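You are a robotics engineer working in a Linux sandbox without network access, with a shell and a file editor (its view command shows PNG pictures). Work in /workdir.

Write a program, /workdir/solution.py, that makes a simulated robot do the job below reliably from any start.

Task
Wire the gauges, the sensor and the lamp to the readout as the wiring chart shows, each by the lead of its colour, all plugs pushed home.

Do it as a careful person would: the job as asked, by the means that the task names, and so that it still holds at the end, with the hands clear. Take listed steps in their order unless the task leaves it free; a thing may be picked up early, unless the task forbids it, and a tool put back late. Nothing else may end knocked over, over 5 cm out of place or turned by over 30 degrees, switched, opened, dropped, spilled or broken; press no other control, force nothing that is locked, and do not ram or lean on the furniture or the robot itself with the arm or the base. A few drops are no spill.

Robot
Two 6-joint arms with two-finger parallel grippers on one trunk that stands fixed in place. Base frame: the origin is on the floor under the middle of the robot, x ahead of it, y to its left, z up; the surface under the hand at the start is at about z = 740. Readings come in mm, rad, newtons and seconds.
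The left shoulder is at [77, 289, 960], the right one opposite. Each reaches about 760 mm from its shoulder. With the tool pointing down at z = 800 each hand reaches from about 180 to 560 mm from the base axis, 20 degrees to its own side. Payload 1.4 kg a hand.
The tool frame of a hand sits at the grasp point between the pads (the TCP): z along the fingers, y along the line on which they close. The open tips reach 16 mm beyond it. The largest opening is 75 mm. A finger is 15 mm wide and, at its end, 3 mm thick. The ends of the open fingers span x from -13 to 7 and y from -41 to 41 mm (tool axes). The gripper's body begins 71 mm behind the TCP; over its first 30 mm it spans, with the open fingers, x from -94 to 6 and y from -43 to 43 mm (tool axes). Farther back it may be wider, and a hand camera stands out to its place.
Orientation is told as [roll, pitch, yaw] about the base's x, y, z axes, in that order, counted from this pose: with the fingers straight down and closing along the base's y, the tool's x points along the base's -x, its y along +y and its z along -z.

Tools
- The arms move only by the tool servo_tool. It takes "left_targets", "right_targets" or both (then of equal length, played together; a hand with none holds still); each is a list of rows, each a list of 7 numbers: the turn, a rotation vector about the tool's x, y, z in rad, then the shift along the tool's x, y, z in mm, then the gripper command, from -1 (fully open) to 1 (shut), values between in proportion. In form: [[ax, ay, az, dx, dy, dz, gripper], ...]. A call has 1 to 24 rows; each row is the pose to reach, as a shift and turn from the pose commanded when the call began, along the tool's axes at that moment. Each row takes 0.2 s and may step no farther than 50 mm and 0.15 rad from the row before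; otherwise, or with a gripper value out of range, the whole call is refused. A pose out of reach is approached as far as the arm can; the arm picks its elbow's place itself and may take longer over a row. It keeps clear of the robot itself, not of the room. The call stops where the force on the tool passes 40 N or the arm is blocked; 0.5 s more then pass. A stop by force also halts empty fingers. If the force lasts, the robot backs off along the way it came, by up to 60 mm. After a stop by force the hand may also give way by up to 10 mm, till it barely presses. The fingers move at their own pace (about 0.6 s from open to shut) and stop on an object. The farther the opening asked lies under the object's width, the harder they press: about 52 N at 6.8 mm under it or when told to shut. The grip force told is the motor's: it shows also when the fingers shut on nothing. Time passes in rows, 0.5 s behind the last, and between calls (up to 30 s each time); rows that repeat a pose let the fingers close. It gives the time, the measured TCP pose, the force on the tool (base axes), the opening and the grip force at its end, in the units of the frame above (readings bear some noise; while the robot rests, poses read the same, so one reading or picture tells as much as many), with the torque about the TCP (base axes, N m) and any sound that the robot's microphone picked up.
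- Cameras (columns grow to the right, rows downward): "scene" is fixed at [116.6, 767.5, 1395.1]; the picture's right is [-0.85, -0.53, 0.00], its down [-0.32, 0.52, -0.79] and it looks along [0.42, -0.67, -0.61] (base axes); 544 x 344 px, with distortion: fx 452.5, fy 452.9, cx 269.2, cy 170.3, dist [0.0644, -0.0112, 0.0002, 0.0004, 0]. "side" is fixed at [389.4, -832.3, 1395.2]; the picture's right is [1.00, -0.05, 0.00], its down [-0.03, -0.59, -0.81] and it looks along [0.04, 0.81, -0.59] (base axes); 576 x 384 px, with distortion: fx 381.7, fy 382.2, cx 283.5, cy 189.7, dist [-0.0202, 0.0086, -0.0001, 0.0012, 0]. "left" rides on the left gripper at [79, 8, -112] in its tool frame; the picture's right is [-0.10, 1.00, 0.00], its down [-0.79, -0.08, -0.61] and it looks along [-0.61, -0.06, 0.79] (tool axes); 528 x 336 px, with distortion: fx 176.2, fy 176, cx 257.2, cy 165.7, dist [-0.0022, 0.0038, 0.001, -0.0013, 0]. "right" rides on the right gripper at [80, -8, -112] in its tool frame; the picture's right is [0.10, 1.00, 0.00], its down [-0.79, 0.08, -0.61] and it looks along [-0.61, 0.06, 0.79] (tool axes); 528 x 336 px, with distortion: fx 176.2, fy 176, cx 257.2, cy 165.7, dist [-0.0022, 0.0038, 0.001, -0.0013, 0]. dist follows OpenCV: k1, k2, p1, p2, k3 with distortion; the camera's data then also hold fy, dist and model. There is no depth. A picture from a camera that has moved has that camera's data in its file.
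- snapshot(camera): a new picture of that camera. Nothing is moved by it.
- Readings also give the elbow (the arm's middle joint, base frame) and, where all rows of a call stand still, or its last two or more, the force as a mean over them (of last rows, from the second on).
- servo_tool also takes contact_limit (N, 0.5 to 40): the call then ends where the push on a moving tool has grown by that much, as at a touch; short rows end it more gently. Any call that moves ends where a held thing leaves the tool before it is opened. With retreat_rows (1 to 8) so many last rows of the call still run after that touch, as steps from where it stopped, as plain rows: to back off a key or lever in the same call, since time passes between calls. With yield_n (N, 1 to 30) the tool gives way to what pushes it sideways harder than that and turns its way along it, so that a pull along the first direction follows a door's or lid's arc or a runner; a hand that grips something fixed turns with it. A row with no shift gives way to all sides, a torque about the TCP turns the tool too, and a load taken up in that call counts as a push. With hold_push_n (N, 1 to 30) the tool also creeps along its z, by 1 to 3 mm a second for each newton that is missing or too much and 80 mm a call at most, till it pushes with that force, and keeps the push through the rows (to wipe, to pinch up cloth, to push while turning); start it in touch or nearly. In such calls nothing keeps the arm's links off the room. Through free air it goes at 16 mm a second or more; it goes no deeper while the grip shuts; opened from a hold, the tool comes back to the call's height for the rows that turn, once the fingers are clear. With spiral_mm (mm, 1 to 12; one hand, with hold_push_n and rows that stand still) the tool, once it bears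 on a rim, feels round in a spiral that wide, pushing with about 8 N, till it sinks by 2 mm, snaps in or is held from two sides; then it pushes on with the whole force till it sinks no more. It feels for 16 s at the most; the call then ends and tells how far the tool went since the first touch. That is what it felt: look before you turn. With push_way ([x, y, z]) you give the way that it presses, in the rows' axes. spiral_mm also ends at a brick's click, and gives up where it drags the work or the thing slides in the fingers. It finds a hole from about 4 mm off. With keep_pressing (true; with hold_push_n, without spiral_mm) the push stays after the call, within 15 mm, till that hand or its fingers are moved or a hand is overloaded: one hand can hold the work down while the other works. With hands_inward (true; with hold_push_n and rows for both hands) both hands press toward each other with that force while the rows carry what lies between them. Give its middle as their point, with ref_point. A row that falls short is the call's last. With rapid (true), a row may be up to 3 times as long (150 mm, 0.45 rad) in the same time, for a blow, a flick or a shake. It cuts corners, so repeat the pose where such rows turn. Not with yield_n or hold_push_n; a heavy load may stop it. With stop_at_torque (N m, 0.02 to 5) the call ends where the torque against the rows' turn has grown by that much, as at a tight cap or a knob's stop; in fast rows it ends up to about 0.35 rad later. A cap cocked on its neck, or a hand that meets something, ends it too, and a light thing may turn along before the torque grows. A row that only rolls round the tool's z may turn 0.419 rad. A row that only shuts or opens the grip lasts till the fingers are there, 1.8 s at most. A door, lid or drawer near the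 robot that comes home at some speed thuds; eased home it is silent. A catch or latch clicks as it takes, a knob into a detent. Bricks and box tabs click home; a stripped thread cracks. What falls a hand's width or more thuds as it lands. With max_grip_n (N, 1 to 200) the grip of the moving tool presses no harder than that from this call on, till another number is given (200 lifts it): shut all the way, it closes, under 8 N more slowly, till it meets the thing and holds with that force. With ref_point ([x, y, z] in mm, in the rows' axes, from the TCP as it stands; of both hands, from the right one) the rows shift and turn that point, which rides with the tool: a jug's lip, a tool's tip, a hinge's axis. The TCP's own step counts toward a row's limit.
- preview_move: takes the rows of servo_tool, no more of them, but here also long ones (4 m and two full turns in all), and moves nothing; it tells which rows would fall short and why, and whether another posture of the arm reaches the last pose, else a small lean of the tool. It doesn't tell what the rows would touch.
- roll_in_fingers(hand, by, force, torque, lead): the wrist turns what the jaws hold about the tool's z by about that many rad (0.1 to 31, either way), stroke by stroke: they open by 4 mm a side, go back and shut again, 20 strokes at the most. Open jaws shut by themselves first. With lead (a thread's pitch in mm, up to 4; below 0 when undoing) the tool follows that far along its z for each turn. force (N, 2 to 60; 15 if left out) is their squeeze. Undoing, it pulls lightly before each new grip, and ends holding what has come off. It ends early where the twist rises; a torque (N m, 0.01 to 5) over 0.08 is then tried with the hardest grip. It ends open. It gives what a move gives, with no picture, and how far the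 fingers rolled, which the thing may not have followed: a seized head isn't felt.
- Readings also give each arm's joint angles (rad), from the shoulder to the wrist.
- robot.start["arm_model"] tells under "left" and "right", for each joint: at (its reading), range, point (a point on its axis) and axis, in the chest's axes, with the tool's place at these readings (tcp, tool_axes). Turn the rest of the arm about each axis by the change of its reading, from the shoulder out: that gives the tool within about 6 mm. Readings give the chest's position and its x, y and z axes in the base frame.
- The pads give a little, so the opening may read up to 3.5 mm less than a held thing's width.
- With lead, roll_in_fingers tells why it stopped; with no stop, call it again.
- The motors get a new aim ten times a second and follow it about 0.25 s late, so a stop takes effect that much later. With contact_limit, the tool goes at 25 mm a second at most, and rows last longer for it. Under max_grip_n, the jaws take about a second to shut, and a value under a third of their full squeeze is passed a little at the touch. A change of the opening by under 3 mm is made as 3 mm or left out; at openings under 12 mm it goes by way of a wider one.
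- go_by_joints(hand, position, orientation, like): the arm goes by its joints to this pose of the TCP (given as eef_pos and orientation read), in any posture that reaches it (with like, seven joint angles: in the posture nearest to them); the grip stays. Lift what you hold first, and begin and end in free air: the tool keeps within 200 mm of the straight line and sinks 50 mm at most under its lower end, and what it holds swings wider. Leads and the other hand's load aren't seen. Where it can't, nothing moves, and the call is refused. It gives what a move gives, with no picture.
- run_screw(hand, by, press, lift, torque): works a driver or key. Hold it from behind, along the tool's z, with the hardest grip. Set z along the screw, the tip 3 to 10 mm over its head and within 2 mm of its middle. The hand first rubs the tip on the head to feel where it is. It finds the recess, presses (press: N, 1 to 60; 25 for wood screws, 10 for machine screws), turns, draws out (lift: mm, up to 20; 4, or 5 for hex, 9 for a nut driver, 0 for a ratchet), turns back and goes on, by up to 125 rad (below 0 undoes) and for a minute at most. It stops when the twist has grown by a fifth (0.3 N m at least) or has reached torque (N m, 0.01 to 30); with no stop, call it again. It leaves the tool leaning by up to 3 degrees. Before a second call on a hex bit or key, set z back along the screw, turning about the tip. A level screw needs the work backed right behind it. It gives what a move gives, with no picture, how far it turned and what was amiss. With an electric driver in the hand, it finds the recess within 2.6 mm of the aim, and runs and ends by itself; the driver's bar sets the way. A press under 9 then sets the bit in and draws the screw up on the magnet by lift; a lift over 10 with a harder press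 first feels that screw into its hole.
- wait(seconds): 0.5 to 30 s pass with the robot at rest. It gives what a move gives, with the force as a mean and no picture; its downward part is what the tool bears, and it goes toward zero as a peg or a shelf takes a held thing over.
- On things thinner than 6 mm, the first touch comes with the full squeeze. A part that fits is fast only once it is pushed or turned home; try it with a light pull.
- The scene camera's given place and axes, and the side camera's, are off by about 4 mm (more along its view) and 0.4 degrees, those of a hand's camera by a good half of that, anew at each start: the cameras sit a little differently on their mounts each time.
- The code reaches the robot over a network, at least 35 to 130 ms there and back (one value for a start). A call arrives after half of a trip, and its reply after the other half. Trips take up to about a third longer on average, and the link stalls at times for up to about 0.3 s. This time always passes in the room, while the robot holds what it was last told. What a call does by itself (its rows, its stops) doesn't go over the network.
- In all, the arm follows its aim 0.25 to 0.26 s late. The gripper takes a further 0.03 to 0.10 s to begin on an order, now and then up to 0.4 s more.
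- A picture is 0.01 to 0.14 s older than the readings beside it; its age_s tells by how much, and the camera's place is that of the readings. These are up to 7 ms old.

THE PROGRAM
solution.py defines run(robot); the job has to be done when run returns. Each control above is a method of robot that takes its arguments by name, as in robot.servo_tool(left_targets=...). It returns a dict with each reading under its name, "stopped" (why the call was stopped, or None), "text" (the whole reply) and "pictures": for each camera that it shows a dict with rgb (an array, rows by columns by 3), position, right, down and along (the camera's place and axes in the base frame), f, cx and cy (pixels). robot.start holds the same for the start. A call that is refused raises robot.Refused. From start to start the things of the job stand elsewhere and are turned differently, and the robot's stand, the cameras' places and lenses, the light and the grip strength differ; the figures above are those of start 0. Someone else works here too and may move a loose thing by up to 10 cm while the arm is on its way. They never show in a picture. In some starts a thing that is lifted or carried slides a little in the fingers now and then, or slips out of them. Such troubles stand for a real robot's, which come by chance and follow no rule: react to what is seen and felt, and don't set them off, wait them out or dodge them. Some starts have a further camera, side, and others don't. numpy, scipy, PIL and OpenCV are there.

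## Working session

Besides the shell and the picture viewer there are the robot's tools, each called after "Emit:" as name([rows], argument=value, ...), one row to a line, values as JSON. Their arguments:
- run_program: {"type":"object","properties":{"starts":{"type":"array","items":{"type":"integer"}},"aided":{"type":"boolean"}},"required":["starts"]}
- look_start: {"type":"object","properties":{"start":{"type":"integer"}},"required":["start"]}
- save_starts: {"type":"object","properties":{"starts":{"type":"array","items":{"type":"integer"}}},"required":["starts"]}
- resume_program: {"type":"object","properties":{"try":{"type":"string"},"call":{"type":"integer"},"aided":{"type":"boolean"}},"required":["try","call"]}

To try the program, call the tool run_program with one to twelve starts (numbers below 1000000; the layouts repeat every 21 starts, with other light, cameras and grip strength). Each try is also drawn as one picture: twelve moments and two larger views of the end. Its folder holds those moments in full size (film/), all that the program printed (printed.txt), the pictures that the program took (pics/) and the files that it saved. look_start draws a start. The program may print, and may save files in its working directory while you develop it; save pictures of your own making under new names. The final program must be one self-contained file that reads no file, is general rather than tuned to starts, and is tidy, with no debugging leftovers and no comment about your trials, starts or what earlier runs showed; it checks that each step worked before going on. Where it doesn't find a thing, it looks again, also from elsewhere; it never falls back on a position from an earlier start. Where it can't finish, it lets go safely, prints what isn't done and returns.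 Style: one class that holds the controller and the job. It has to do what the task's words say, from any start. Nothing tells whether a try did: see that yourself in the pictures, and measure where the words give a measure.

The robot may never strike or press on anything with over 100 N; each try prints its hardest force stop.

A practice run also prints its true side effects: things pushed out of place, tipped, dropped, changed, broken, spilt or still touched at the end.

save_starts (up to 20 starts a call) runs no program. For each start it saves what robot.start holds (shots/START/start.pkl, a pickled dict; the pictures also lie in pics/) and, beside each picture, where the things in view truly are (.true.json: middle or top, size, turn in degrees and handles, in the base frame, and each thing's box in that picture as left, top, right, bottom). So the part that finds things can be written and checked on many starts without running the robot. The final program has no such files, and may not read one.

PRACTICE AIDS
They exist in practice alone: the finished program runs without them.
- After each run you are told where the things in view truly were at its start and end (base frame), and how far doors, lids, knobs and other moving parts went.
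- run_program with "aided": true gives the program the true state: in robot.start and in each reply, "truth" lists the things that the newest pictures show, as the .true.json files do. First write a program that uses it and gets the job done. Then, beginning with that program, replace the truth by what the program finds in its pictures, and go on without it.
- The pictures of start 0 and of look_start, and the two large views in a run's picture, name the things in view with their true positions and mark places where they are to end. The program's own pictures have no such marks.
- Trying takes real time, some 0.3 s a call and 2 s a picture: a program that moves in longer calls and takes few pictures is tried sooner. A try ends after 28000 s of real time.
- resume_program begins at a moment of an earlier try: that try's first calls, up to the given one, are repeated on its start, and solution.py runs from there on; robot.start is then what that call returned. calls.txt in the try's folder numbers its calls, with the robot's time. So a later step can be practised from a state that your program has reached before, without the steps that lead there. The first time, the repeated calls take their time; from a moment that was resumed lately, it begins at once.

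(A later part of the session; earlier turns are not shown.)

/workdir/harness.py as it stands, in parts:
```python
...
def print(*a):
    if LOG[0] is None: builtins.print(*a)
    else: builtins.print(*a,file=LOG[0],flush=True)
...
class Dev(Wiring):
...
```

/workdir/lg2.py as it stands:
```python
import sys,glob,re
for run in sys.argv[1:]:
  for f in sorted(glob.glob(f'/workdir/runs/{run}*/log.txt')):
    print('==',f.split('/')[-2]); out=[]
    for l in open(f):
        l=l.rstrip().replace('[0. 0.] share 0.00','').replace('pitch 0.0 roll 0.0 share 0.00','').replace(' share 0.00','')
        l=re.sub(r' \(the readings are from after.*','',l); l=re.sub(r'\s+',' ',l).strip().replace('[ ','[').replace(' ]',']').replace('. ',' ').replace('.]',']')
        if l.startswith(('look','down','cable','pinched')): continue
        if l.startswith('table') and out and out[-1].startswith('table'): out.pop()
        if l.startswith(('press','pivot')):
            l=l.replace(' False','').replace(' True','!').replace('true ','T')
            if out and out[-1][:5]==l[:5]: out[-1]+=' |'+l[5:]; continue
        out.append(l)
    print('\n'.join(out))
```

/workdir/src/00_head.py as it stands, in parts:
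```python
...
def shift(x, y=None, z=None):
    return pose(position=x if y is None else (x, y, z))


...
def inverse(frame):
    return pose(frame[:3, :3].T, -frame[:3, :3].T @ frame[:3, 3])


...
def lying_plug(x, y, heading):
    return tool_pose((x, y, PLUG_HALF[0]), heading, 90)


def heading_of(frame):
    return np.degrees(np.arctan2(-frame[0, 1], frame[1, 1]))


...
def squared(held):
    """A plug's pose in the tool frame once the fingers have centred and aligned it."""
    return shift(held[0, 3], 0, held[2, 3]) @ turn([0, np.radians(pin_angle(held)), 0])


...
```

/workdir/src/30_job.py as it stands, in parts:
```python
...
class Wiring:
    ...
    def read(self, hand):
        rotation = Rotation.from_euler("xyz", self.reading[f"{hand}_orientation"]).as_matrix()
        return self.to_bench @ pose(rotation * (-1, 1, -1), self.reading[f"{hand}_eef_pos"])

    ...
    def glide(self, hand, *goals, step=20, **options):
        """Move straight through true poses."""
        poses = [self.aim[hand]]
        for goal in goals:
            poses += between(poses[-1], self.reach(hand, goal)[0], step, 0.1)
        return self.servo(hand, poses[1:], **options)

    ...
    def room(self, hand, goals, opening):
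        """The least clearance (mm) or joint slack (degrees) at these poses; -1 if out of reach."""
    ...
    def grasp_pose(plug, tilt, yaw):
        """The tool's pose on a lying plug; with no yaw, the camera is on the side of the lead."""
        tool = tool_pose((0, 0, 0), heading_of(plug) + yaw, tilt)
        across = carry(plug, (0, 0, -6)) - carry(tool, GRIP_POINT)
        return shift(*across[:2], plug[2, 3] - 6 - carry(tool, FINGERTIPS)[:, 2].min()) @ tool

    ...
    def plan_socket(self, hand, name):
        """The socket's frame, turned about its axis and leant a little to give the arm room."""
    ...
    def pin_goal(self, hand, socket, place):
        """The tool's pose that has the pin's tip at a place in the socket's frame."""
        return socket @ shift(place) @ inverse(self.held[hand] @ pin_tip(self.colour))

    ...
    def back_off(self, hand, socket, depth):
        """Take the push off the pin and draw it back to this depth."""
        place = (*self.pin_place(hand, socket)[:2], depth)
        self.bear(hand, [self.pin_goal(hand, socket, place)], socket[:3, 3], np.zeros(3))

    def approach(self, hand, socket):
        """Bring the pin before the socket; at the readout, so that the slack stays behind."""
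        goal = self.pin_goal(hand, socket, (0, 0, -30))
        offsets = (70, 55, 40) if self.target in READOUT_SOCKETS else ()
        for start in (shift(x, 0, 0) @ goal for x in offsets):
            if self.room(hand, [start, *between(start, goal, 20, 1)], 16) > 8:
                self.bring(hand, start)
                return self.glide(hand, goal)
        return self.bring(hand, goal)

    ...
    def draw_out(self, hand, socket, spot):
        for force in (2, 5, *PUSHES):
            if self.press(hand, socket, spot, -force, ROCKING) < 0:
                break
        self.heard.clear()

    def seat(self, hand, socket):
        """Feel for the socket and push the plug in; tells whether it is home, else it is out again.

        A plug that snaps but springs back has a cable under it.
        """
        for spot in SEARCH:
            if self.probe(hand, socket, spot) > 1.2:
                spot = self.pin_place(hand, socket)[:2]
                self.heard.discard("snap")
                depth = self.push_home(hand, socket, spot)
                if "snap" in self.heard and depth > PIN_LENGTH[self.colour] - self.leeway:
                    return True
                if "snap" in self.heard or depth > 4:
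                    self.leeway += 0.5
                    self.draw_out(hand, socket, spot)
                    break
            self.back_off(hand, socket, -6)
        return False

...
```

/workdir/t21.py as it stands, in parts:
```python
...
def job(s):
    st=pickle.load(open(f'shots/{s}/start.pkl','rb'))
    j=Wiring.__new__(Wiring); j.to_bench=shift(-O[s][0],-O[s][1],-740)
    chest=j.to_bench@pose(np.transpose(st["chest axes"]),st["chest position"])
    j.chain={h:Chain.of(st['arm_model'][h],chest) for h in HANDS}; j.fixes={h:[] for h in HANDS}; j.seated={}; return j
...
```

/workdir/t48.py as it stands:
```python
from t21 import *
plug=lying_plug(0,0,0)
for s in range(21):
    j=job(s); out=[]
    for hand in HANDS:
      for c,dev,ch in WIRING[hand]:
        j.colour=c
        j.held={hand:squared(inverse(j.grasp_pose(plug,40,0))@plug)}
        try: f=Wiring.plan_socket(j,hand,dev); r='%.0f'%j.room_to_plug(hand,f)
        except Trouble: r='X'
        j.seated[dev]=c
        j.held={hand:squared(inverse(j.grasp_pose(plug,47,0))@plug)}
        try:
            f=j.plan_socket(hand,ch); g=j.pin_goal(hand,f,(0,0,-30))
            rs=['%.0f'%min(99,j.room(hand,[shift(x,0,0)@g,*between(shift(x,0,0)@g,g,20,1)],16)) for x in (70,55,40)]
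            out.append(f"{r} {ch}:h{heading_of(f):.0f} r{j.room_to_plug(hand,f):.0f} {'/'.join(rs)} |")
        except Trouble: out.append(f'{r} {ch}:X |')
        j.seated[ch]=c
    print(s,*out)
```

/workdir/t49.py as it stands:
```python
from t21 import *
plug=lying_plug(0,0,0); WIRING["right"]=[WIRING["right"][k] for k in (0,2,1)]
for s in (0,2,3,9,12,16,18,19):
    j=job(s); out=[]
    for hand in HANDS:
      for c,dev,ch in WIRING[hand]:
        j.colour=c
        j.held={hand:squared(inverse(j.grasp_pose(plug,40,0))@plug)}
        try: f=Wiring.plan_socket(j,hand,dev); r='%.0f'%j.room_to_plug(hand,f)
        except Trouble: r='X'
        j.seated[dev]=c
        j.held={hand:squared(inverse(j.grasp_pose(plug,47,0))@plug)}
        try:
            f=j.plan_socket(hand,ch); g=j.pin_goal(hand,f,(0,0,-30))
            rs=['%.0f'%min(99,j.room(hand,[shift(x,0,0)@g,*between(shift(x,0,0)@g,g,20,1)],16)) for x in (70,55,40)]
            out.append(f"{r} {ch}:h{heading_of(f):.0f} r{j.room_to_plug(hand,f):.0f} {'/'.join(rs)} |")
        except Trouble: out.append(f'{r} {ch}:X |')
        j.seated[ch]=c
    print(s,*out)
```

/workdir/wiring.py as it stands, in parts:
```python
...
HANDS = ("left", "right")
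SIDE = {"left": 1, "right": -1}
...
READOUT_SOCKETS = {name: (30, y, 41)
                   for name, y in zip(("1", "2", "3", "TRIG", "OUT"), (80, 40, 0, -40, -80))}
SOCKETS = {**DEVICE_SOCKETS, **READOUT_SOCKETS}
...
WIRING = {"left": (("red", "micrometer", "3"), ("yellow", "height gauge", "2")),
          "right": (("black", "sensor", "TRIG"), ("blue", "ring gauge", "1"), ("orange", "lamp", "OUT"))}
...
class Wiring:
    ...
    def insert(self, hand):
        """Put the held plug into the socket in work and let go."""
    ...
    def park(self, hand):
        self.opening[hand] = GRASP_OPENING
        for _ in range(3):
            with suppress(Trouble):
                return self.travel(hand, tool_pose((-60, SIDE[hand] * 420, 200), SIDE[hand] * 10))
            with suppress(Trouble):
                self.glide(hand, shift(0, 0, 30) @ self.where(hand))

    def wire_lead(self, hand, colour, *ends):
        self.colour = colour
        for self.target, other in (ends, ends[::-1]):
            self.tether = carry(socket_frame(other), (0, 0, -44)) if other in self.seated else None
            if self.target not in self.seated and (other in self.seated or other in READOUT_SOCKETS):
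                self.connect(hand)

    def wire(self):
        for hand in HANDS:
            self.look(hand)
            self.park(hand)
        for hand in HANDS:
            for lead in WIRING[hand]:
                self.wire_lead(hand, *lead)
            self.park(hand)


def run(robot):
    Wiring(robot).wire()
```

View /workdir/v/a.png

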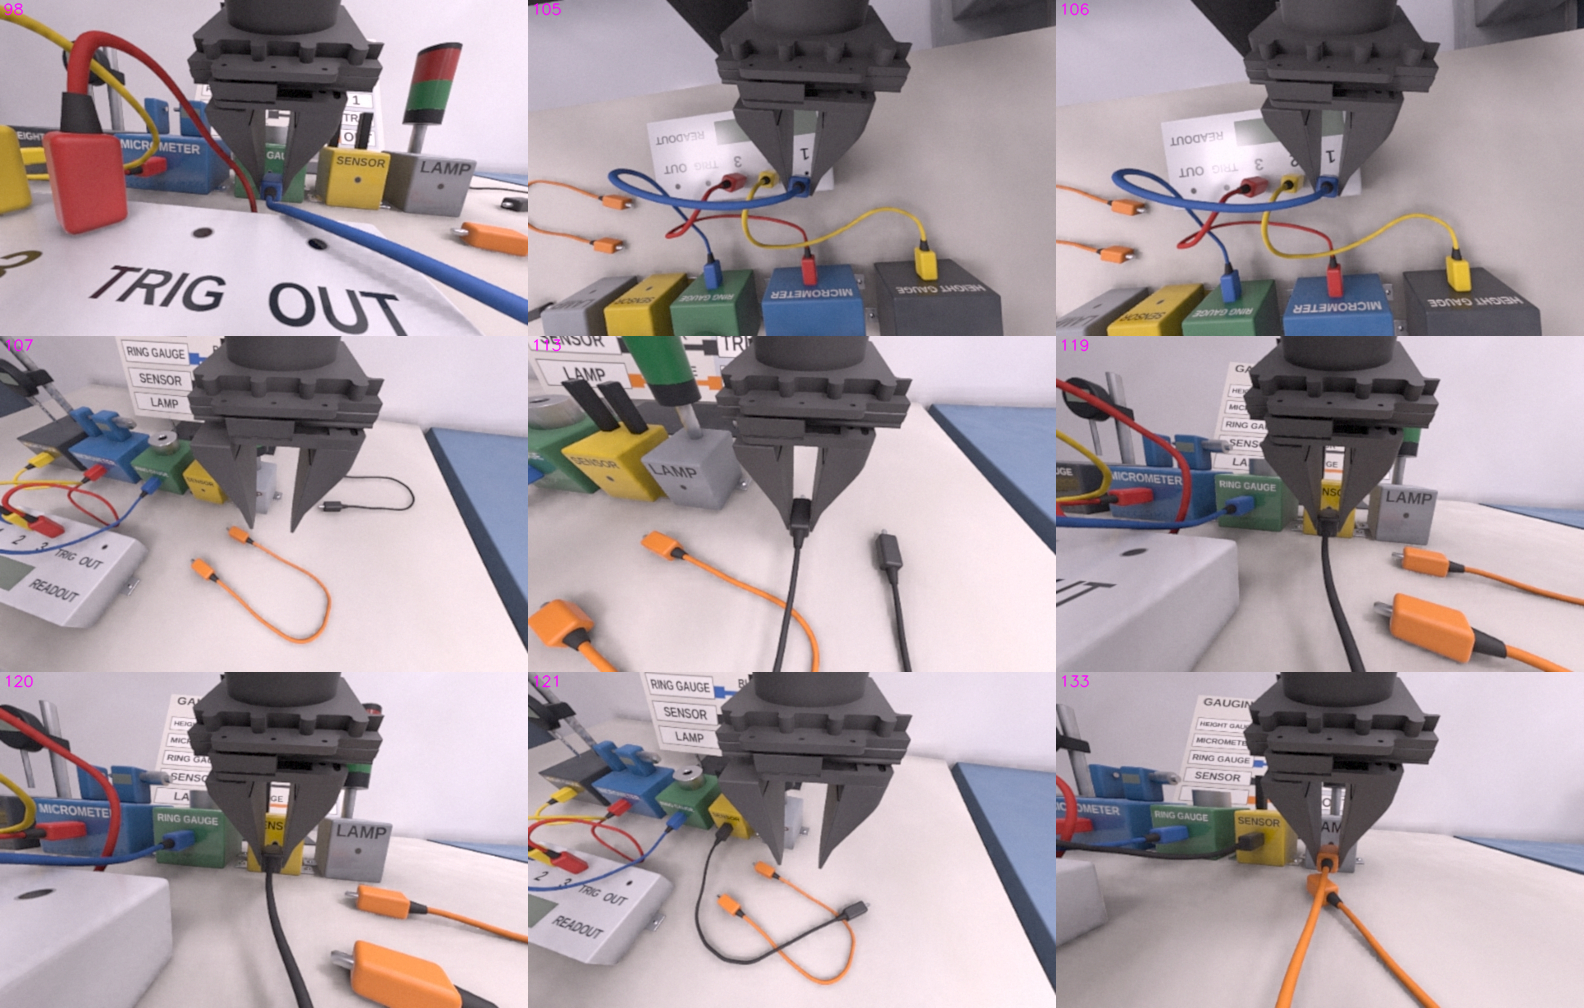

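```bash
cd /workdir; sed -e 's/^plug=lying_plug(0,0,0)/plug=lying_plug(0,0,0); WIRING["right"]=[WIRING["right"][k] for k in (0,2,1)]/' -e 's/for s in range(21)/for s in (0,2,3,9,12,16,18,19)/' t48.py > t49.py; python t49.py
```

```text
0 10 3:h60 r10 5/16/21 | 10 2:h75 r10 -35/-21/-6 | 10 TRIG:h-60 r10 2/10/17 | 10 OUT:h-70 r10 -9/4/18 | 10 1:h165 r10 10/12/14 |
2 10 3:h60 r10 -1/-1/20 | 10 2:h60 r10 -1/-6/-5 | 10 TRIG:h-65 r10 -1/6/16 | 10 OUT:h-70 r10 -11/3/17 | 10 1:h150 r10 18/20/22 |
3 10 3:h60 r10 -1/-1/-1 | 10 2:h70 r10 -24/-21/-11 | 10 TRIG:h-70 r10 2/12/17 | 10 OUT:h-75 r10 1/15/20 | 10 1:h150 r10 16/18/20 |
9 10 3:h60 r10 5/20/25 | 10 2:h75 r10 -33/-20/-5 | 10 TRIG:h-50 r10 -2/7/20 | 10 OUT:h-70 r10 -9/4/18 | 10 1:h150 r7 1/5/6 |
12 10 3:h60 r10 5/13/15 | 10 2:h75 r10 -36/-21/-6 | 10 TRIG:h-60 r10 2/12/18 | 10 OUT:h-65 r10 -17/-6/7 | 10 1:h170 r10 6/8/10 |
16 10 3:h60 r10 -1/-1/-1 | 10 2:h75 r10 -28/-17/-3 | 10 TRIG:h-70 r10 3/13/20 | 10 OUT:h-70 r10 -10/3/16 | 10 1:h155 r10 12/14/16 |
18 10 3:h60 r10 2/9/13 | 10 2:h75 r10 -36/-21/-6 | 10 TRIG:h-60 r10 -1/11/17 | 10 OUT:h-65 r10 -18/-7/6 | 10 1:h170 r10 3/5/7 |
19 10 3:h55 r10 -2/13/22 | 10 2:h60 r10 -5/-2/-1 | 10 TRIG:h-55 r10 -4/10/13 | 10 OUT:h-75 r10 1/15/29 | 10 1:h140 r10 30/30/30 |
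```

```bash
cd /workdir; python - <<'EOF'
p='src/30_job.py'; s=open(p).read()
def sub(a,b):
    global s
    assert s.count(a)==1,(s.count(a),a); s=s.replace(a,b)
sub("offsets = (70, 55, 40) if","offsets = (55, 40, 25) if")
sub('''    def seat(self, hand, socket):''','''    def sweep(self, hand, socket):
        """Wipe cables from round a socket of the readout over its edge, with the pin."""
        down = shift(0, 8 * SIDE[hand], 0) @ self.pin_goal(hand, socket, (0, 0, 0))
        stroke = [shift(x, 0, z) @ down for x, z in ((-22, 20), (-22, 0), (24, 0), (24, 30))]
        if self.target in READOUT_SOCKETS and self.room(hand, stroke, 16) > 0:
            self.glide(hand, *stroke, step=6)

    def seat(self, hand, socket):''')
sub('''                    self.draw_out(hand, socket, spot)
''','''                    self.draw_out(hand, socket, spot)
                    self.back_off(hand, socket, -20)
                    self.sweep(hand, socket)
''')
open(p,'w').write(s)
EOF
sh build.sh; cat > t48.py <<'EOF'
from t21 import *
plug=lying_plug(0,0,0)
for s in (0,2,3,6,9,12,16,18,19):
    j=job(s); out=[]
    for hand in HANDS:
      for c,dev,ch in WIRING[hand]:
        j.colour=c
        j.seated[dev]=c
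        j.held={hand:squared(inverse(j.grasp_pose(plug,47,0))@plug)}
        f=j.plan_socket(hand,ch); g=j.pin_goal(hand,f,(0,0,-30))
        down = shift(0, 8 * SIDE[hand], 0) @ j.pin_goal(hand, f, (0, 0, 0))
        stroke = [shift(x, 0, z) @ down for x, z in ((-22, 20), (-22, 0), (24, 0), (24, 30))]
        rs=['%.0f'%min(99,j.room(hand,[p],16)) for p in [shift(25,0,0)@g]+stroke]
        out.append(f"{ch}:h{heading_of(f):.0f} {'/'.join(rs)} |")
        j.seated[ch]=c
    print(s,*out)
EOF
python t48.py
```

```text
0 3:h60 24/35/20/15/15 | 2:h75 9/32/29/10/10 | TRIG:h-60 26/37/25/17/21 | 1:h165 16/23/18/12/16 | OUT:h-70 32/34/25/25/33 |
2 3:h60 23/19/19/19/23 | 2:h60 0/25/25/-8/-7 | TRIG:h-65 19/28/25/10/18 | 1:h150 25/28/20/16/24 | OUT:h-70 20/27/25/15/19 |
3 3:h60 -1/28/20/9/-1 | 2:h70 3/23/23/1/2 | TRIG:h-70 21/31/25/23/20 | 1:h150 22/28/20/16/21 | OUT:h-75 23/32/25/25/22 |
6 3:h60 7/26/20/13/8 | 2:h75 11/25/25/11/11 | TRIG:h-70 25/37/25/23/25 | 1:h155 19/25/19/15/19 | OUT:h-70 21/32/25/22/21 |
9 3:h60 27/38/20/18/18 | 2:h75 10/28/28/10/10 | TRIG:h-50 24/35/25/8/20 | 1:h150 6/10/2/15/10 | OUT:h-70 33/32/25/25/33 |
12 3:h60 17/30/20/8/8 | 2:h75 9/40/29/10/10 | TRIG:h-60 28/31/25/17/23 | 1:h170 12/18/17/11/12 | OUT:h-65 21/31/25/17/22 |
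16 3:h60 6/27/20/13/8 | 2:h75 12/23/23/11/12 | TRIG:h-70 24/35/25/23/23 | 1:h155 18/24/19/15/17 | OUT:h-70 20/30/25/21/19 |
18 3:h60 17/29/20/10/10 | 2:h75 9/40/29/10/10 | TRIG:h-60 23/36/25/17/22 | 1:h170 8/15/15/8/8 | OUT:h-65 21/36/25/15/21 |
19 3:h55 25/21/21/15/26 | 2:h60 5/19/19/-4/-2 | TRIG:h-55 17/25/25/4/14 | 1:h140 32/24/15/16/28 | OUT:h-75 31/36/25/25/30 |
```

```bash
cd /workdir; python - <<'EOF'
p='src/30_job.py'; s=open(p).read()
def sub(a,b):
    global s
    assert s.count(a)==1,(s.count(a),a); s=s.replace(a,b)
sub('''        stroke = [shift(x, 0, z) @ down for x, z in ((-22, 20), (-22, 0), (24, 0), (24, 30))]
        if self.target in READOUT_SOCKETS and self.room(hand, stroke, 16) > 0:
            self.glide(hand, *stroke, step=6)
''','''        for end in (24, 18, 12):
            stroke = [shift(x, 0, z) @ down for x, z in ((-22, 20), (-22, 0), (end, 0), (end, 30))]
            if self.room(hand, stroke, 16) > 0:
                self.glide(hand, *stroke, step=6)
                break
''')
sub('''                    self.sweep(hand, socket)
''','''                    if self.target in READOUT_SOCKETS:
                        self.sweep(hand, socket)
''')
sub('''                self.wire_lead(hand, *lead)
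            self.park(hand)
''','''                self.wire_lead(hand, *lead)
            self.park(hand)
        empty = [name for name in SOCKETS if name not in self.seated]
        print(f"Not done: no plug is in at {', '.join(empty)}." if empty else "All plugs are home.")
''')
open(p,'w').write(s)
EOF
sh build.sh; cat > solution.py <<'EOF'
import sys; sys.path.insert(0,'/workdir')
from harness import *
def run(robot): Dev(robot).wire()
EOF
python -c "import solution"; python -m pyflakes wiring.py 2>&1 | head
```

```text
python3.13: No module named pyflakes
```

Emit:
run_program(starts=[1,9], aided=true)

```text
start 1: the program ran to its end; ended at 1529 s after 932 calls; force stops 6, the hardest at 56 N; side effects: wire yellow lead is still touched; picture: runs/031_start1/film.png
truly, at the start (base frame, mm): yellow lead middle [360.0, 188.0, 743.0]; yellow plug middle [359.0, 74.0, 748.0], turned 66.0 degrees; yellow plug middle [284.0, 103.0, 748.0], turned 84.0 degrees; red lead middle [526.0, 358.0, 743.0]; red plug middle [589.0, 263.0, 748.0], turned 98.0 degrees; red plug middle [511.0, 245.0, 748.0], turned 118.0 degrees; blue lead middle [372.0, -532.0, 743.0]; blue plug middle [432.0, -436.0, 748.0], turned 85.0 degrees; blue plug middle [354.0, -420.0, 748.0], turned 83.0 degrees; black lead middle [734.0, -473.0, 743.0]; black plug middle [752.0, -363.0, 748.0], turned 100.0 degrees; black plug middle [674.0, -380.0, 748.0], turned 94.0 degrees; orange lead middle [428.0, -373.0, 744.0]; orange plug middle [430.0, -268.0, 748.0], turned 153.0 degrees; orange plug middle [356.0, -297.0, 748.0], turned 66.0 degrees
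truly, at the end (base frame, mm): yellow lead middle [413.0, 51.0, 867.0]; yellow plug middle [383.0, -75.0, 803.0], turned 63.0 degrees; yellow plug middle [469.0, 99.0, 781.0], turned 60.0 degrees; red lead middle [418.0, -135.0, 789.0]; red plug middle [383.0, -119.0, 802.0], turned 53.0 degrees; red plug middle [502.0, -50.0, 774.0], turned -98.0 degrees; blue lead middle [430.0, -258.0, 784.0]; blue plug middle [328.0, -275.0, 749.0], turned -94.0 degrees; blue plug middle [502.0, -175.0, 774.0], turned -50.0 degrees; black lead middle [734.0, -473.0, 743.0]; black plug middle [752.0, -363.0, 748.0], turned 100.0 degrees; black plug middle [674.0, -380.0, 748.0], turned 94.0 degrees; orange lead middle [393.0, -318.0, 764.0]; orange plug middle [499.0, -355.0, 773.0], turned -36.0 degrees; orange plug middle [339.0, -352.0, 749.0], turned 22.0 degrees; wiring chart middle [801.0, -6.0, 903.0], turned -78.0 degrees

start 9: the program ran to its end; ended at 1903 s after 1466 calls; force stops 3, the hardest at 40 N; side effects: none; picture: runs/031_start9/film.png
truly, at the start (base frame, mm): yellow lead middle [350.0, 318.0, 745.0]; yellow plug middle [319.0, 215.0, 748.0], turned 24.0 degrees; yellow plug middle [252.0, 257.0, 748.0], turned 80.0 degrees; red lead middle [415.0, 390.0, 743.0]; red plug middle [444.0, 280.0, 748.0], turned 71.0 degrees; red plug middle [364.0, 288.0, 748.0], turned 96.0 degrees; blue lead middle [408.0, -394.0, 743.0]; blue plug middle [454.0, -290.0, 748.0], turned 93.0 degrees; blue plug middle [375.0, -285.0, 748.0], turned 153.0 degrees; black lead middle [604.0, -305.0, 743.0]; black plug middle [684.0, -228.0, 748.0], turned 63.0 degrees; black plug middle [612.0, -194.0, 748.0], turned 58.0 degrees; orange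 lead middle [352.0, -308.0, 743.0]; orange plug middle [373.0, -193.0, 748.0], turned 57.0 degrees; orange plug middle [310.0, -241.0, 748.0], turned -158.0 degrees; wiring chart middle [719.0, 160.0, 903.0], turned -100.0 degrees
truly, at the end (base frame, mm): yellow lead middle [322.0, 168.0, 793.0]; yellow plug middle [452.0, 235.0, 774.0], turned 99.0 degrees; yellow plug middle [332.0, 70.0, 796.0], turned 63.0 degrees; red lead middle [355.0, 14.0, 802.0]; red plug middle [332.0, 30.0, 795.0], turned 60.0 degrees; red plug middle [452.0, 100.0, 774.0], turned 100.0 degrees; blue lead middle [336.0, 14.0, 827.0]; blue plug middle [332.0, 109.0, 796.0], turned -28.0 degrees; blue plug middle [452.0, -25.0, 774.0], turned -75.0 degrees; black lead middle [388.0, -20.0, 781.0]; black plug middle [450.0, -120.0, 774.0], turned 133.0 degrees; black plug middle [332.0, -10.0, 797.0], turned -50.0 degrees; orange lead middle [399.0, -35.0, 766.0]; orange plug middle [426.0, -97.0, 777.0], turned 176.0 degrees; orange plug middle [452.0, -74.0, 750.0], turned 179.0 degrees
```

```bash
cd /workdir; python lg2.py 031_start1 | grep -vE "^(check|grip|MARK)" | cut -c1-420
```

```text
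== 031_start1
survey 3 0.95 [234 384] h-84; 0.95 [157 368] h-84;
PICK [157 368] h-84 (40, 0)
held 7 w 15.1 [-3.4 16.6] a-50 T-e [-0.9 0.8 2.9] tilt 90/90
socket micrometer heading -0 lean 0
press 6 [1 10.2 2.2] F [-1 -2 -6] T[1 5 3] 90
lined True [-2.4 14.4] a-50 T-e [1.7 -2.7 4.1] tilt 90/90
press 6 [-0.7 1.3 6.4] F [2 1 -4] T[0 -4 10] 91 | 10 [-0.5 1.5 8.4] F [4 0 -9] T[0 -4 12] 90 | 14 [1.1 2.3 9.1] F [2 1 -13] T[0 -4 13] 90
SOUND 38 heard: snap
press 18 [0.1 2.1 13.3] F [6 -1 -12]! T[0 -4 17] 91 | 20 [1 2.7 13.3] F [2 -1 -18] T[0 -4 17] 90 | 6 [-1 1.1 13.4] F [2 -2 -5] T[0 -4 17] 90 | 0 [-1.9 0.6 14.3] F [-3 -1 -2] T[0 -4 17] 90
WATCH 41 micrometer [0 -4 3] 90 ['connect', 'wire_lead', 'wire']
survey 10 0.97 [61 286] h51;
PICK [61 286] h51 (47, 0)
held 14 w 15.1 [-0.2 18.8] a-40 T-e [1.2 -6.3 -2.6] tilt 88/86
socket 3 heading 65 lean 0
via 38
press 6 [-2.9 9.5 12.9] F [-3 2 -7] T[3 -10 1] 1
lined False [-1.3 18.1] a-41 T-e [6.7 -19.6 -10.2] tilt 1/0
socket 3 heading 60 lean 0
via 1
press 6 [-2.2 11.4 6.3] F [-1 2 -6] T[0 1 1] 1
lined True [2 12.7] a-42 T-e [4.7 -11.8 0.8] tilt 1/0
press 6 [-1.6 1.5 5.9] F [0 -2 -5] T[2 -5 9] 1 | 10 [-1.1 1.4 7.7] F [-2 1 -10] T[2 -5 10] 1
SOUND 90 heard: snap
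press 14 [-2.6 2.1 12.9] F [-0 1 -11]! T[2 -5 15] 0 | 20 [0.5 2.2 12.9] F [-2 2 -20] T[2 -5 15] 1 | 6 [-2 2.6 13.3] F [-0 2 -7] T[2 -5 15] 1 | 0 [-0.6 2 11.5] F [-0 0 -3] T[2 -5 15] 1 | -2 [-3.2 1.6 11.6] F [1 2 2] T[2 -5 14] 1 | -5 [-3.2 1.7 11.4] F [0 3 4] T[2 -5 14] 0 | -10 [-2.9 1.8 9.2] F [0 3 8] T[2 -5 12] 0
SOUND 97 heard: pop
press -14 [16.4 -1.3 -28.4] F [0 0 -0] T[17 -8 -27] 9
socket 3 heading 60 lean 0
via 22
press 6 [-1.3 8 8.2] F [-1 -2 -5] T[2 -5 9] 1
lined False [6.6 5.9] a-41 T-e [4.4 -11.7 11] tilt 1/0
Trying again: the red plug did not go home.
REST [100 320] h61
survey 22 0.95 [104 315] h36;
PICK [104 315] h36 (47, 0)
held 26 w 20.9 [-4.5 15.9] a-43 T-e [0.5 -6 -1.7] tilt 90/90
socket 3 heading 60 lean 0
via 26
press 6 [-1.2 8.7 6.2] F [-1 2 -8] T[2 -1 1] 1
lined True [-2 10] a-44 T-e [3.5 -7.6 3.4] tilt 1/1
press 6 [-0.1 1.7 -0.3] F [-3 1 -7] T[3 -5 2] 1 | 6 [3 1.8 -1.1] F [0 3 -8] T[6 -5 1] 1 | 6 [-3.9 -0.8 6] F [-0 -1 -6] T[2 -5 9] 0 | 10 [-4 -0.4 8.1] F [1 2 -12] T[2 -5 11] 0
SOUND 168 heard: snap
press 14 [-3.8 -0.8 12.1] F [1 -1 -12]! T[2 -5 15] 0 | 20 [-2.6 -0.2 12.9] F [-0 1 -20] T[2 -5 15] 0 | 6 [-3.8 -1 12] F [1 -0 -7] T[2 -5 15] 1 | 0 [-3.5 -1.7 11.1] F [-0 -2 -3] T[2 -5 15] 1 | -2 [-4.5 -0 11.2] F [1 -0 2] T[2 -5 15] 0 | -5 [-4.8 -0.1 10.3] F [1 -3 5] T[2 -5 14] 1
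SOUND 174 heard: pop
press -10 [5.9 -1.6 -15.5] F [-0 -0 1] T[10 -6 -12] 6
socket 3 heading 55 lean 0
via -1
press 6 [0.8 8.4 -3.7] F [-1 1 -7] T[3 1 1] 2
lined True [-4.1 13.1] a-44 T-e [1.5 -5 3.8] tilt 2/1
press 6 [2.2 -0.6 -5.9] F [-6 -1 -14] T[1 3 1] 4 | 6 [5.6 -0.4 -5.7] F [-1 2 -12] T[6 3 1] 3 | 6 [-1.1 0.8 -5.3] F [0 -1 -13] T[2 5 1] 3 | 6 [2.1 0 -7.6] F [-4 0 -14] T[2 5 1] 3 | 6 [0.3 -1.6 -4.6] F [-4 -1 -18] T[-0 3 1] 4 | 6 [0.3 4.7 -3.7] F [-1 -1 -14] T[1 4 1] 2 | 6 [0.8 3.8 1.2] F [-1 1 -11] T[2 3 1] 3 | 6 [8.2 -1.8 -4.9] F [-4 -0 -13] T[7 1 1] 3 | 6 [-4.3 -3.2 -6.5] F [-1 -2 -14] T[-1 3 1] 3
socket 3 heading 55 lean 0
via 0
press 6 [2 12.2 -0.2] F [-2 -1 -10] T[3 5 1] 2
lined True [-4.4 13.1] a-44 T-e [1.5 -7.6 0.7] tilt 1/1
press 6 [1.1 1 11.8] F [1 2 -6] T[2 -5 10] 0
Trying again: the left hand cannot reach its goal.
REST [100 260] h38
STOP 276 stopped in row 4 (left hand): the force on the tool passed its limit at 45 N
survey 33
survey 34
survey 35
survey 36
Trying again: no red plug is found within reach.
survey 37
survey 38
survey 39
survey 40
Trying again: no red plug is found within reach.
survey 41
survey 42
survey 43
survey 44
Trying again: no red plug is found within reach.
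survey 45
survey 46
survey 47
survey 48
Trying again: no red plug is found within reach.
survey 49
survey 50
survey 51
survey 52
Trying again: no red plug is found within reach.
survey 53
survey 54
survey 55
survey 56
Trying again: no red plug is found within reach.
survey 57
survey 58
survey 59
survey 60
Trying again: no red plug is found within reach.
survey 61
survey 62
survey 63
survey 64
Trying again: no red plug is found within reach.
survey 65 0.97 [9 194] h-114;
survey 66 0.97 [-68 224] h-117; 0.89 [10 196] h-111;
PICK [-68 224] h-117 (40, 0)
held 70 w 15.1 [-3.2 16.7] a-50 T-e [-0.4 3.4 1.8] tilt 90/90
socket height gauge heading -0 lean 0
press 6 [1.9 8.8 -0.6] F [0 1 -6] T[1 4 3] 88
lined True [-3.8 16.9] a-51 T-e [0.6 -2.1 3.5] tilt 88/89
press 6 [-0.9 1.3 2.5] F [3 1 -4] T[-1 -4 6] 89 | 10 [-0.4 0.9 6.4] F [9 2 -4] T[0 -4 10] 90 | 14 [0.4 1.5 7.4] F [6 2 -9] T[0 -4 12] 90 | 18 [0.9 1.8 8.4] F [8 1 -13] T[0 -4 13] 89
SOUND 377 heard: snap
press 22 [0.2 1.8 12.4] F [16 -1 -11]! T[0 -4 17] 89 | 20 [1.1 2.2 12.6] F [7 2 -17] T[-1 -4 17] 89 | 6 [-1.5 1 13.5] F [7 1 -2] T[-1 -4 17] 88 | 0 [-1.4 0.4 14.2] F [1 0 -1] T[-1 -4 17] 88
WATCH 380 height gauge [-1 -4 3] 88 ['connect', 'wire_lead', 'wire']
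survey 73 0.95 [93 158] h-78;
PICK [93 158] h-78 (44, 0)
WATCH 391 height gauge [1 -4 3] 92 ['glide', 'pick', 'fetch', 'connect', 'wire_lead']
WATCH 394 height gauge [-1 -4 3] 88 ['glide', 'pick', 'fetch', 'connect', 'wire_lead']
held 77 w 15.1 [-2.8 17.3] a-45 T-e [-0.3 2.3 3] tilt 89/89
socket 2 heading 65 lean 0
via -2
press 6 [1 8.7 0.9] F [-0 1 -6] T[3 4 1] 1
lined True [-3.4 15.8] a-46 T-e [2.3 -3.6 2] tilt 1/1
press 6 [-1.4 -0.7 7.2] F [-1 1 -4] T[2 -4 8] 1 | 10 [-1.4 -0.7 9.2] F [1 1 -8] T[2 -4 10] 1
SOUND 415 heard: snap
press 14 [-1.5 -1.3 13.6] F [0 2 -13]! T[2 -4 15] 0 | 20 [0.2 -0.9 13.8] F [0 2 -20] T[2 -4 15] 1 | 6 [0.1 -0.2 13.9] F [0 1 -5] T[2 -4 15] 1 | 0 [-0.3 -0.5 13] F [-0 1 0] T[2 -4 15] 1
WATCH 418 2 [-3 -4 1] 1 ['connect', 'wire_lead', 'wire']
STOP 421 stopped in row 8 (left hand): the force on the tool passed its limit at 54 N
WATCH 421 height gauge [-4 -3 1] 80 ['travel', 'park', 'wire']
WATCH 421 2 [-2 0 -1] 9 ['travel', 'park', 'wire']
WATCH 422 height gauge [-5 -2 2] 76 ['glide', 'park', 'wire']
STOP 423 stopped in row 3 (left hand): the force on the tool passed its limit at 51 N
STOP 424 stopped in row 2 (left hand): the force on the tool passed its limit at 49 N
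STOP 425 stopped in row 4 (left hand): the force on the tool passed its limit at 56 N
WATCH 425 height gauge [-8 -3 1] 71 ['travel', 'park', 'wire']
STOP 426 stopped in row 2 (left hand): the force on the tool passed its limit at 46 N
survey 80 0.67 [320 -261] h111;
survey 81 0.71 [401 -251] h90;
Trying again: no black plug is found within reach.
WATCH 431 height gauge [-12 -1 -2] 63 ['travel', 'survey', 'fetch', 'connect', 'wire_lead']
survey 82 0.67 [321 -259] h87;
SOUND 433 heard: pop
WATCH 433 height gauge [-3 -1 -42] 16 ['travel', 'survey', 'fetch', 'connect', 'wire_lead']
WATCH 434 height gauge [-1 10 -56] 22 ['survey', 'fetch', 'connect', 'wire_lead', 'wire']
survey 83 0.69 [399 -251] h87; 0.56 [323 -264] h-111;
Trying again: no black plug is found within reach.
WATCH 435 height gauge [-5 1 -28] 20 ['travel', 'survey', 'fetch', 'connect', 'wire_lead']
survey 84 0.74 [401 -250] h90; 0.54 [324 -262] h-117;
Trying again: no black plug is found within reach.
WATCH 437 height gauge [-5 7 -30] 23 ['travel', 'survey', 'fetch', 'connect', 'wire_lead']
survey 85 0.71 [399 -252] h90;
survey 86 0.75 [398 -240] h126;
WATCH 441 2 [-4 -1 -2] 8 ['travel', 'survey', 'fetch', 'connect', 'wire_lead']
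survey 87 0.67 [320 -259] h87;
Trying again: no black plug is found within reach.
survey 88 0.74 [401 -251] h90; 0.52 [324 -263] h-120;
Trying again: no black plug is found within reach.
survey 89 0.71 [403 -252] h90;
survey 90 0.79 [398 -242] h123;
survey 91 0.67 [321 -260] h84;
Trying again: no black plug is found within reach.
WATCH 451 height gauge [-7 7 -30] 23 ['travel', 'survey', 'fetch', 'connect', 'wire_lead']
survey 92 0.74 [398 -240] h123;
survey 93 0.68 [320 -259] h117;
Trying again: no black plug is found within reach.
survey 94 0.83 [400 -242] h93;
survey 95 0.69 [320 -259] h87;
Trying again: no black plug is found within reach.
survey 96 0.71 [318 -261] h93;
survey 97 0.74 [402 -251] h90; 0.50 [323 -264] h-111;
Trying again: no black plug is found within reach.
survey 98 0.67 [321 -260] h111;
survey 99 0.58 [398 -251] h-108; 0.51 [323 -263] h-105;
Trying again: no black plug is found within reach.
survey 100 0.97 [2 -301] h78; 0.97 [80 -317] h78;
PICK [2 -301] h78 (35, 0)
held 104 w 15.1 [-5.3 16.7] a-55 T-e [0.6 -3.4 -4.8] tilt 90/90
socket ring gauge heading -0 lean 0
press 6 [1.3 12.3 0.6] F [1 -2 -6] T[1 9 3] 89
lined True [-4.5 16.3] a-56 T-e [0.5 -4.3 3.2] tilt 89/90
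press 6 [-0.4 -2 2.9] F [4 -1 -5] T[-1 -4 6] 89 | 10 [-0.6 -2.1 7] F [9 1 -5] T[0 -4 10] 90 | 14 [0.7 -2.7 8] F [8 1 -8] T[0 -4 12] 90
SOUND 499 heard: snap
press 18 [0.9 -2.7 11.5] F [7 -1 -12]! T[0 -4 16] 89 | 20 [1.6 -3.1 12.4] F [5 -0 -17] T[0 -4 17] 89 | 6 [-1.4 -1.5 13.5] F [5 0 -3] T[-1 -4 17] 89 | 0 [-1.3 -1.3 14.7] F [-2 1 -2] T[-1 -4 17] 88
WATCH 502 ring gauge [-1 -4 3] 88 ['connect', 'wire_lead', 'wire']
survey 107 0.96 [81 -305] h-57;
PICK [81 -305] h-57 (47, 0)
held 111 w 15.1 [-3.5 15.6] a-39 T-e [-1.2 0.1 2.9] tilt 86/86
socket 1 heading 155 lean 0
REACH 518
WATCH 518 height gauge [2 20 -41] 23 ['travel', 'bring', 'approach', 'insert']
WATCH 518 2 [-3 2 -2] 14 ['travel', 'bring', 'approach', 'insert']
Trying again: the right hand was stopped on its way.
REST [80 -240] h-39
WATCH 519 height gauge [-3 14 -32] 24 ['travel', 'bring', 'put_down', 'recover', 'connect']
WATCH 519 2 [-5 2 -5] 13 ['travel', 'bring', 'put_down', 'recover', 'connect']
WATCH 522 height gauge [-4 13 -30] 24 ['glide', 'put_down', 'recover', 'connect', 'wire_lead', 'wire']
survey 113 0.95 [80 -236] h-42;
PICK [80 -236] h-42 (25, 0)
WATCH 536 height gauge [-5 13 -28] 24 ['glide', 'pick', 'fetch', 'connect', 'wire_lead']
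held 117 w 15.1 [-6.9 15.1] a-63 T-e [0.2 -2.2 3.7] tilt 87/88
REST [80 -240] h-39
WATCH 540 height gauge [-5 13 -30] 24 ['grip', 'let_go', 'put_down', 'fetch']
survey 119 0.93 [82 -240] h-45;
PICK [82 -240] h-45 (25, 0)
WATCH 544 height gauge [-6 13 -28] 24 ['travel', 'pick', 'fetch', 'connect', 'wire_lead']
held 123 w 15.1 [-6.4 14.9] a-62 T-e [-0.3 -1.2 2.9] tilt 85/87
REST [80 -240] h-39
WATCH 556 height gauge [-6 13 -31] 23 ['glide', 'put_down', 'fetch', 'connect', 'wire_lead', 'wire']
WATCH 557 height gauge [-7 13 -26] 24 ['grip', 'let_go', 'put_down', 'fetch']
WATCH 559 height gauge [-6 13 -28] 24 ['travel', 'survey', 'fetch', 'connect', 'wire_lead']
survey 125 0.90 [79 -239] h-45;
PICK [79 -239] h-45 (25, 0)
WATCH 568 height gauge [-6 13 -30] 24 ['pick', 'fetch', 'connect', 'wire_lead', 'wire']
WATCH 569 height gauge [-6 13 -28] 24 ['grip', 'pick', 'fetch', 'connect']
WATCH 570 height gauge [-7 13 -26] 24 ['glide', 'pick', 'fetch', 'connect', 'wire_lead']
held 129 w 15.1 [-6.4 15.3] a-62 T-e [-0.6 -2.2 3.6] tilt 86/87
REST [80 -240] h-39
WATCH 571 height gauge [-6 13 -28] 24 ['travel', 'bring', 'put_down', 'fetch', 'connect']
WATCH 573 height gauge [-6 13 -31] 23 ['glide', 'put_down', 'fetch', 'connect', 'wire_lead', 'wire']
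WATCH 574 height gauge [-6 12 -29] 24 ['grip', 'let_go', 'put_down', 'fetch']
WATCH 576 height gauge [-7 13 -27] 24 ['travel', 'survey', 'fetch', 'connect', 'wire_lead']
survey 131 0.92 [79 -239] h-45;
PICK [79 -239] h-45 (25, 0)
WATCH 578 height gauge [-6 13 -29] 24 ['travel', 'pick', 'fetch', 'connect', 'wire_lead']
held 135 w 15.1 [-6.8 15.1] a-63 T-e [-0.4 -0.3 3] tilt 87/88
REST [80 -240] h-39
survey 137 0.94 [80 -238] h-45;
PICK [80 -238] h-45 (25, 0)
WATCH 595 height gauge [-7 12 -27] 24 ['travel', 'pick', 'fetch', 'connect', 'wire_lead']
WATCH 597 height gauge [-6 13 -29] 24 ['glide', 'pick', 'fetch', 'connect', 'wire_lead']
WATCH 604 height gauge [-6 13 -31] 23 ['glide', 'pick', 'fetch', 'connect', 'wire_lead']
held 141 w 15.1 [-6.3 13.8] a-61 T-e [0.2 -0.7 2.9] tilt 84/86
REST [80 -240] h-39
WATCH 605 height gauge [-6 12 -29] 24 ['travel', 'bring', 'put_down', 'fetch', 'connect']
survey 143 0.94 [80 -237] h-42;
PICK [80 -237] h-42 (25, 0)
WATCH 620 height gauge [-7 12 -27] 24 ['grip', 'pick', 'fetch', 'connect']
WATCH 621 height gauge [-6 13 -30] 24 ['glide', 'pick', 'fetch', 'connect', 'wire_lead']
held 147 w 15.1 [-6.6 14.9] a-62 T-e [0.3 -2 2.9] tilt 86/87
REST [80 -240] h-39
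WATCH 622 height gauge [-7 13 -27] 24 ['travel', 'bring', 'put_down', 'fetch', 'connect']
WATCH 624 height gauge [-6 13 -31] 23 ['glide', 'put_down', 'fetch', 'connect', 'wire_lead', 'wire']
survey 149 0.92 [80 -238] h-45;
PICK [80 -238] h-45 (25, 0)
held 153 w 15.1 [-6.7 14.8] a-60 T-e [-0.1 -1.1 2.3] tilt 83/85
REST [80 -240] h-39
survey 155 0.96 [78 -237] h-42;
PICK [78 -237] h-42 (25, 0)
held 159 w 15.1 [-6.9 15] a-62 T-e [0.6 -2.3 3.8] tilt 85/87
REST [80 -240] h-39
survey 161 0.94 [84 -236] h-42;
PICK [84 -236] h-42 (25, 0)
held 165 w 15.1 [-5.5 15.4] a-66 T-e [0.1 -1.3 3] tilt 90/89
REST [80 -240] h-39
survey 167 0.96 [77 -147] h102; 0.87 [3 -175] h114;
PICK [77 -147] h102 (40, 0)
Trying again: the right hand cannot reach its goal.
survey 169 0.96 [77 -147] h102; 0.87 [3 -175] h114;
PICK [77 -147] h102 (40, 0)
Trying again: the right hand cannot reach its goal.
survey 171 0.80 [77 -149] h99;
survey 172 0.94 [77 -148] h102;
survey 173 0.97 [78 -146] h102; 0.87 [3 -175] h114;
PICK [3 -175] h114 (15, 180)
WATCH 698 height gauge [-6 12 -29] 24 ['glide', 'pick', 'fetch', 'connect', 'wire_lead']
WATCH 700 height gauge [-6 13 -31] 24 ['grip', 'pick', 'fetch', 'connect']
held 177 w 15.1 [3.8 10.5] a104 T-e [0.1 1.7 -2.9] tilt 91/89
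REST [80 -340] h-128
WATCH 704 ring gauge [0 -6 3] 90 ['glide', 'put_down', 'fetch', 'connect', 'wire_lead', 'wire']
survey 179 0.97 [101 -285] h84; 0.71 [84 -321] h66;
PICK [101 -285] h84 (40, 0)
Trying again: the right hand cannot reach its goal.
survey 181 0.97 [100 -285] h84; 0.74 [84 -322] h63;
PICK [100 -285] h84 (40, 0)
Trying again: the right hand cannot reach its goal.
survey 183 0.97 [99 -286] h96; 0.68 [84 -322] h63;
PICK [99 -286] h96 (15, 0)
held 187 w 15.1 [-8.1 14] a-76 T-e [0.7 -3.4 -4.4] tilt 90/89
REST [140 -340] h-5
survey 189 0.92 [84 -310] h-15; 0.78 [140 -334] h6;
PICK [140 -334] h6 (40, 0)
held 193 w 15.1 [-5.5 16.8] a-40 T-e [-0.3 -4.2 0.8] tilt 81/81
socket lamp heading -0 lean 0
press 6 [2.7 10.1 0.6] F [-3 0 -10] T[2 6 4] 89
lined True [-6.5 15.3] a-42 T-e [0.9 -2.5 3.1] tilt 89/90
WATCH 758 2 [-4 2 -7] 13 ['glide', 'probe', 'seat', 'insert']
press 6 [-0.1 0.9 4.3] F [-5 1 -11] T[-1 -4 8] 89
SOUND 764 heard: snap
press 10 [-1 0.8 8] F [4 0 -8]! T[0 -4 12] 90 | 20 [1.4 1.1 8.7] F [0 -0 -20] T[0 -4 13] 89 | 6 [-0.4 0.9 9.5] F [-2 0 -11] T[0 -4 13] 89 | 0 [-1.6 0.6 9.8] F [-2 0 -1] T[0 -4 13] 89
WATCH 767 lamp [0 -4 3] 89 ['connect', 'wire_lead', 'wire']
survey 196 0.95 [82 -279] h-78;
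PICK [82 -279] h-78 (25, 0)
held 200 w 15.1 [-6.3 15.3] a-65 T-e [0.8 1.7 3.8] tilt 90/90
REST [60 -380] h-30
WATCH 782 ring gauge [0 -4 3] 90 ['travel', 'bring', 'put_down', 'fetch', 'connect']
survey 202 0.95 [57 -377] h-78;
PICK [57 -377] h-78 (47, 0)
held 206 w 15.1 [-3 14.8] a-38 T-e [0.5 1.6 1] tilt 84/84
socket OUT heading -65 lean 0
STOP 799 stopped in row 13 (right hand): the arm was blocked; the commanded pose is now the measured one
WATCH 799 lamp [0 -2 2] 90 ['travel', 'bring', 'approach', 'insert']
Trying again: the right hand was stopped on its way.
REST [140 -380] h-40
WATCH 800 lamp [0 -4 2] 90 ['travel', 'bring', 'put_down', 'recover', 'connect']
survey 208 0.83 [108 -355] h-18;
PICK [108 -355] h-18 (47, 0)
held 212 w 15.1 [-3.4 14.5] a-43 T-e [-0.4 -4.4 0.8] tilt 91/90
socket OUT heading -70 lean 0
STOP 817 stopped in row 19 (right hand): the arm was blocked (forearm on something outside); the commanded pose is now the measured one
WATCH 817 lamp [-1 -2 2] 88 ['travel', 'bring', 'approach', 'insert']
Trying again: the right hand was stopped on its way.
REST [40 -320] h-38
WATCH 818 height gauge [-6 11 -31] 23 ['travel', 'bring', 'put_down', 'recover', 'connect']
WATCH 818 lamp [0 -6 2] 90 ['travel', 'bring', 'put_down', 'recover', 'connect']
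survey 214 0.92 [5 -232] h-45;
PICK [5 -232] h-45 (47, 0)
held 218 w 15.1 [-2.3 18.3] a-42 T-e [-1 0.8 -1.3] tilt 88/89
socket OUT heading -70 lean 0
STOP 835 stopped in row 18 (right hand): the arm was blocked (forearm on something outside); the commanded pose is now the measured one
WATCH 835 lamp [0 -2 2] 89 ['travel', 'bring', 'approach', 'insert']
Trying again: the right hand was stopped on its way.
REST [100 -340] h-37
WATCH 836 lamp [1 -5 2] 92 ['travel', 'bring', 'put_down', 'recover', 'connect']
survey 220 0.83 [-12 -219] h-72;
PICK [-12 -219] h-72 (25, 0)
WATCH 850 height gauge [-7 11 -29] 24 ['pick', 'fetch', 'connect', 'wire_lead', 'wire']
WATCH 851 height gauge [-7 10 -31] 23 ['grip', 'pick', 'fetch', 'connect']
held 224 w 15.1 [-7.5 13.6] a-66 T-e [2.5 1.6 2.8] tilt 89/89
REST [100 -340] h-37
survey 226 0.90 [8 -253] h-48;
PICK [8 -253] h-48 (47, 0)
WATCH 864 height gauge [-6 11 -33] 23 ['glide', 'pick', 'fetch', 'connect', 'wire_lead']
WATCH 866 height gauge [-7 11 -31] 24 ['glide', 'pick', 'fetch', 'connect', 'wire_lead']
held 230 w 15.1 [-2.9 16.3] a-43 T-e [1.9 0.6 1.5] tilt 89/90
socket OUT heading -70 lean 0
STOP 870 stopped in row 18 (right hand): the arm was blocked (forearm on something outside); the commanded pose is now the measured one
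WATCH 870 lamp [0 -2 2] 90 ['travel', 'bring', 'approach', 'insert']
Trying again: the right hand was stopped on its way.
REST [100 -340] h-37
WATCH 871 lamp [1 -4 2] 93 ['travel', 'bring', 'put_down', 'recover', 'connect']
WATCH 877 height gauge [-7 10 -29] 24 ['survey', 'fetch', 'connect', 'wire_lead', 'wire']
survey 232 0.74 [-26 -212] h-90;
PICK [-26 -212] h-90 (25, 0)
WATCH 878 height gauge [-7 10 -32] 23 ['travel', 'pick', 'fetch', 'connect', 'wire_lead']
WATCH 881 height gauge [-7 10 -30] 24 ['pick', 'fetch', 'connect', 'wire_lead', 'wire']
WATCH 887 height gauge [-7 10 -32] 23 ['glide', 'pick', 'fetch', 'connect', 'wire_lead']
held 236 w 15.1 [-7.2 15.5] a-64 T-e [1.7 3 3.9] tilt 87/89
REST [100 -340] h-37
WATCH 893 height gauge [-7 10 -30] 24 ['travel', 'survey', 'fetch', 'connect', 'wire_lead']
survey 238 0.88 [4 -256] h-45;
PICK [4 -256] h-45 (47, 0)
WATCH 901 height gauge [-7 10 -32] 23 ['glide', 'pick', 'fetch', 'connect', 'wire_lead']
WATCH 903 height gauge [-7 10 -30] 24 ['grip', 'pick', 'fetch', 'connect']
WATCH 904 height gauge [-7 10 -32] 23 ['glide', 'pick', 'fetch', 'connect', 'wire_lead']
held 242 w 15.1 [-4.1 17.5] a-44 T-e [-0.7 1.2 3] tilt 90/90
socket OUT heading -70 lean 0
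STOP 905 stopped in row 18 (right hand): the arm was blocked; the commanded pose is now the measured one
Trying again: the right hand was stopped on its way.
REST [100 -340] h-37
WATCH 910 height gauge [-7 10 -29] 24 ['glide', 'put_down', 'recover', 'connect', 'wire_lead', 'wire']
WATCH 911 height gauge [-7 10 -31] 24 ['travel', 'survey', 'fetch', 'connect', 'wire_lead']
WATCH 912 height gauge [-7 10 -29] 24 ['survey', 'fetch', 'connect', 'wire_lead', 'wire']
survey 244 0.89 [-21 -214] h-81;
PICK [-21 -214] h-81 (25, 0)
WATCH 915 height gauge [-7 10 -31] 24 ['glide', 'pick', 'fetch', 'connect', 'wire_lead']
WATCH 917 height gauge [-7 9 -29] 24 ['glide', 'pick', 'fetch', 'connect', 'wire_lead']
WATCH 919 height gauge [-7 9 -32] 23 ['glide', 'pick', 'fetch', 'connect', 'wire_lead']
held 248 w 15.1 [-6.6 15] a-67 T-e [0.5 2.3 3.5] tilt 89/89
REST [100 -340] h-37
WATCH 926 height gauge [-7 9 -30] 24 ['grip', 'let_go', 'put_down', 'fetch']
survey 250 0.91 [-12 -231] h-66;
PICK [-12 -231] h-66 (47, 0)
Trying again: there is no room round the orange plug.
Not done: no plug is in at sensor, 1, 3, TRIG, OUT.
```

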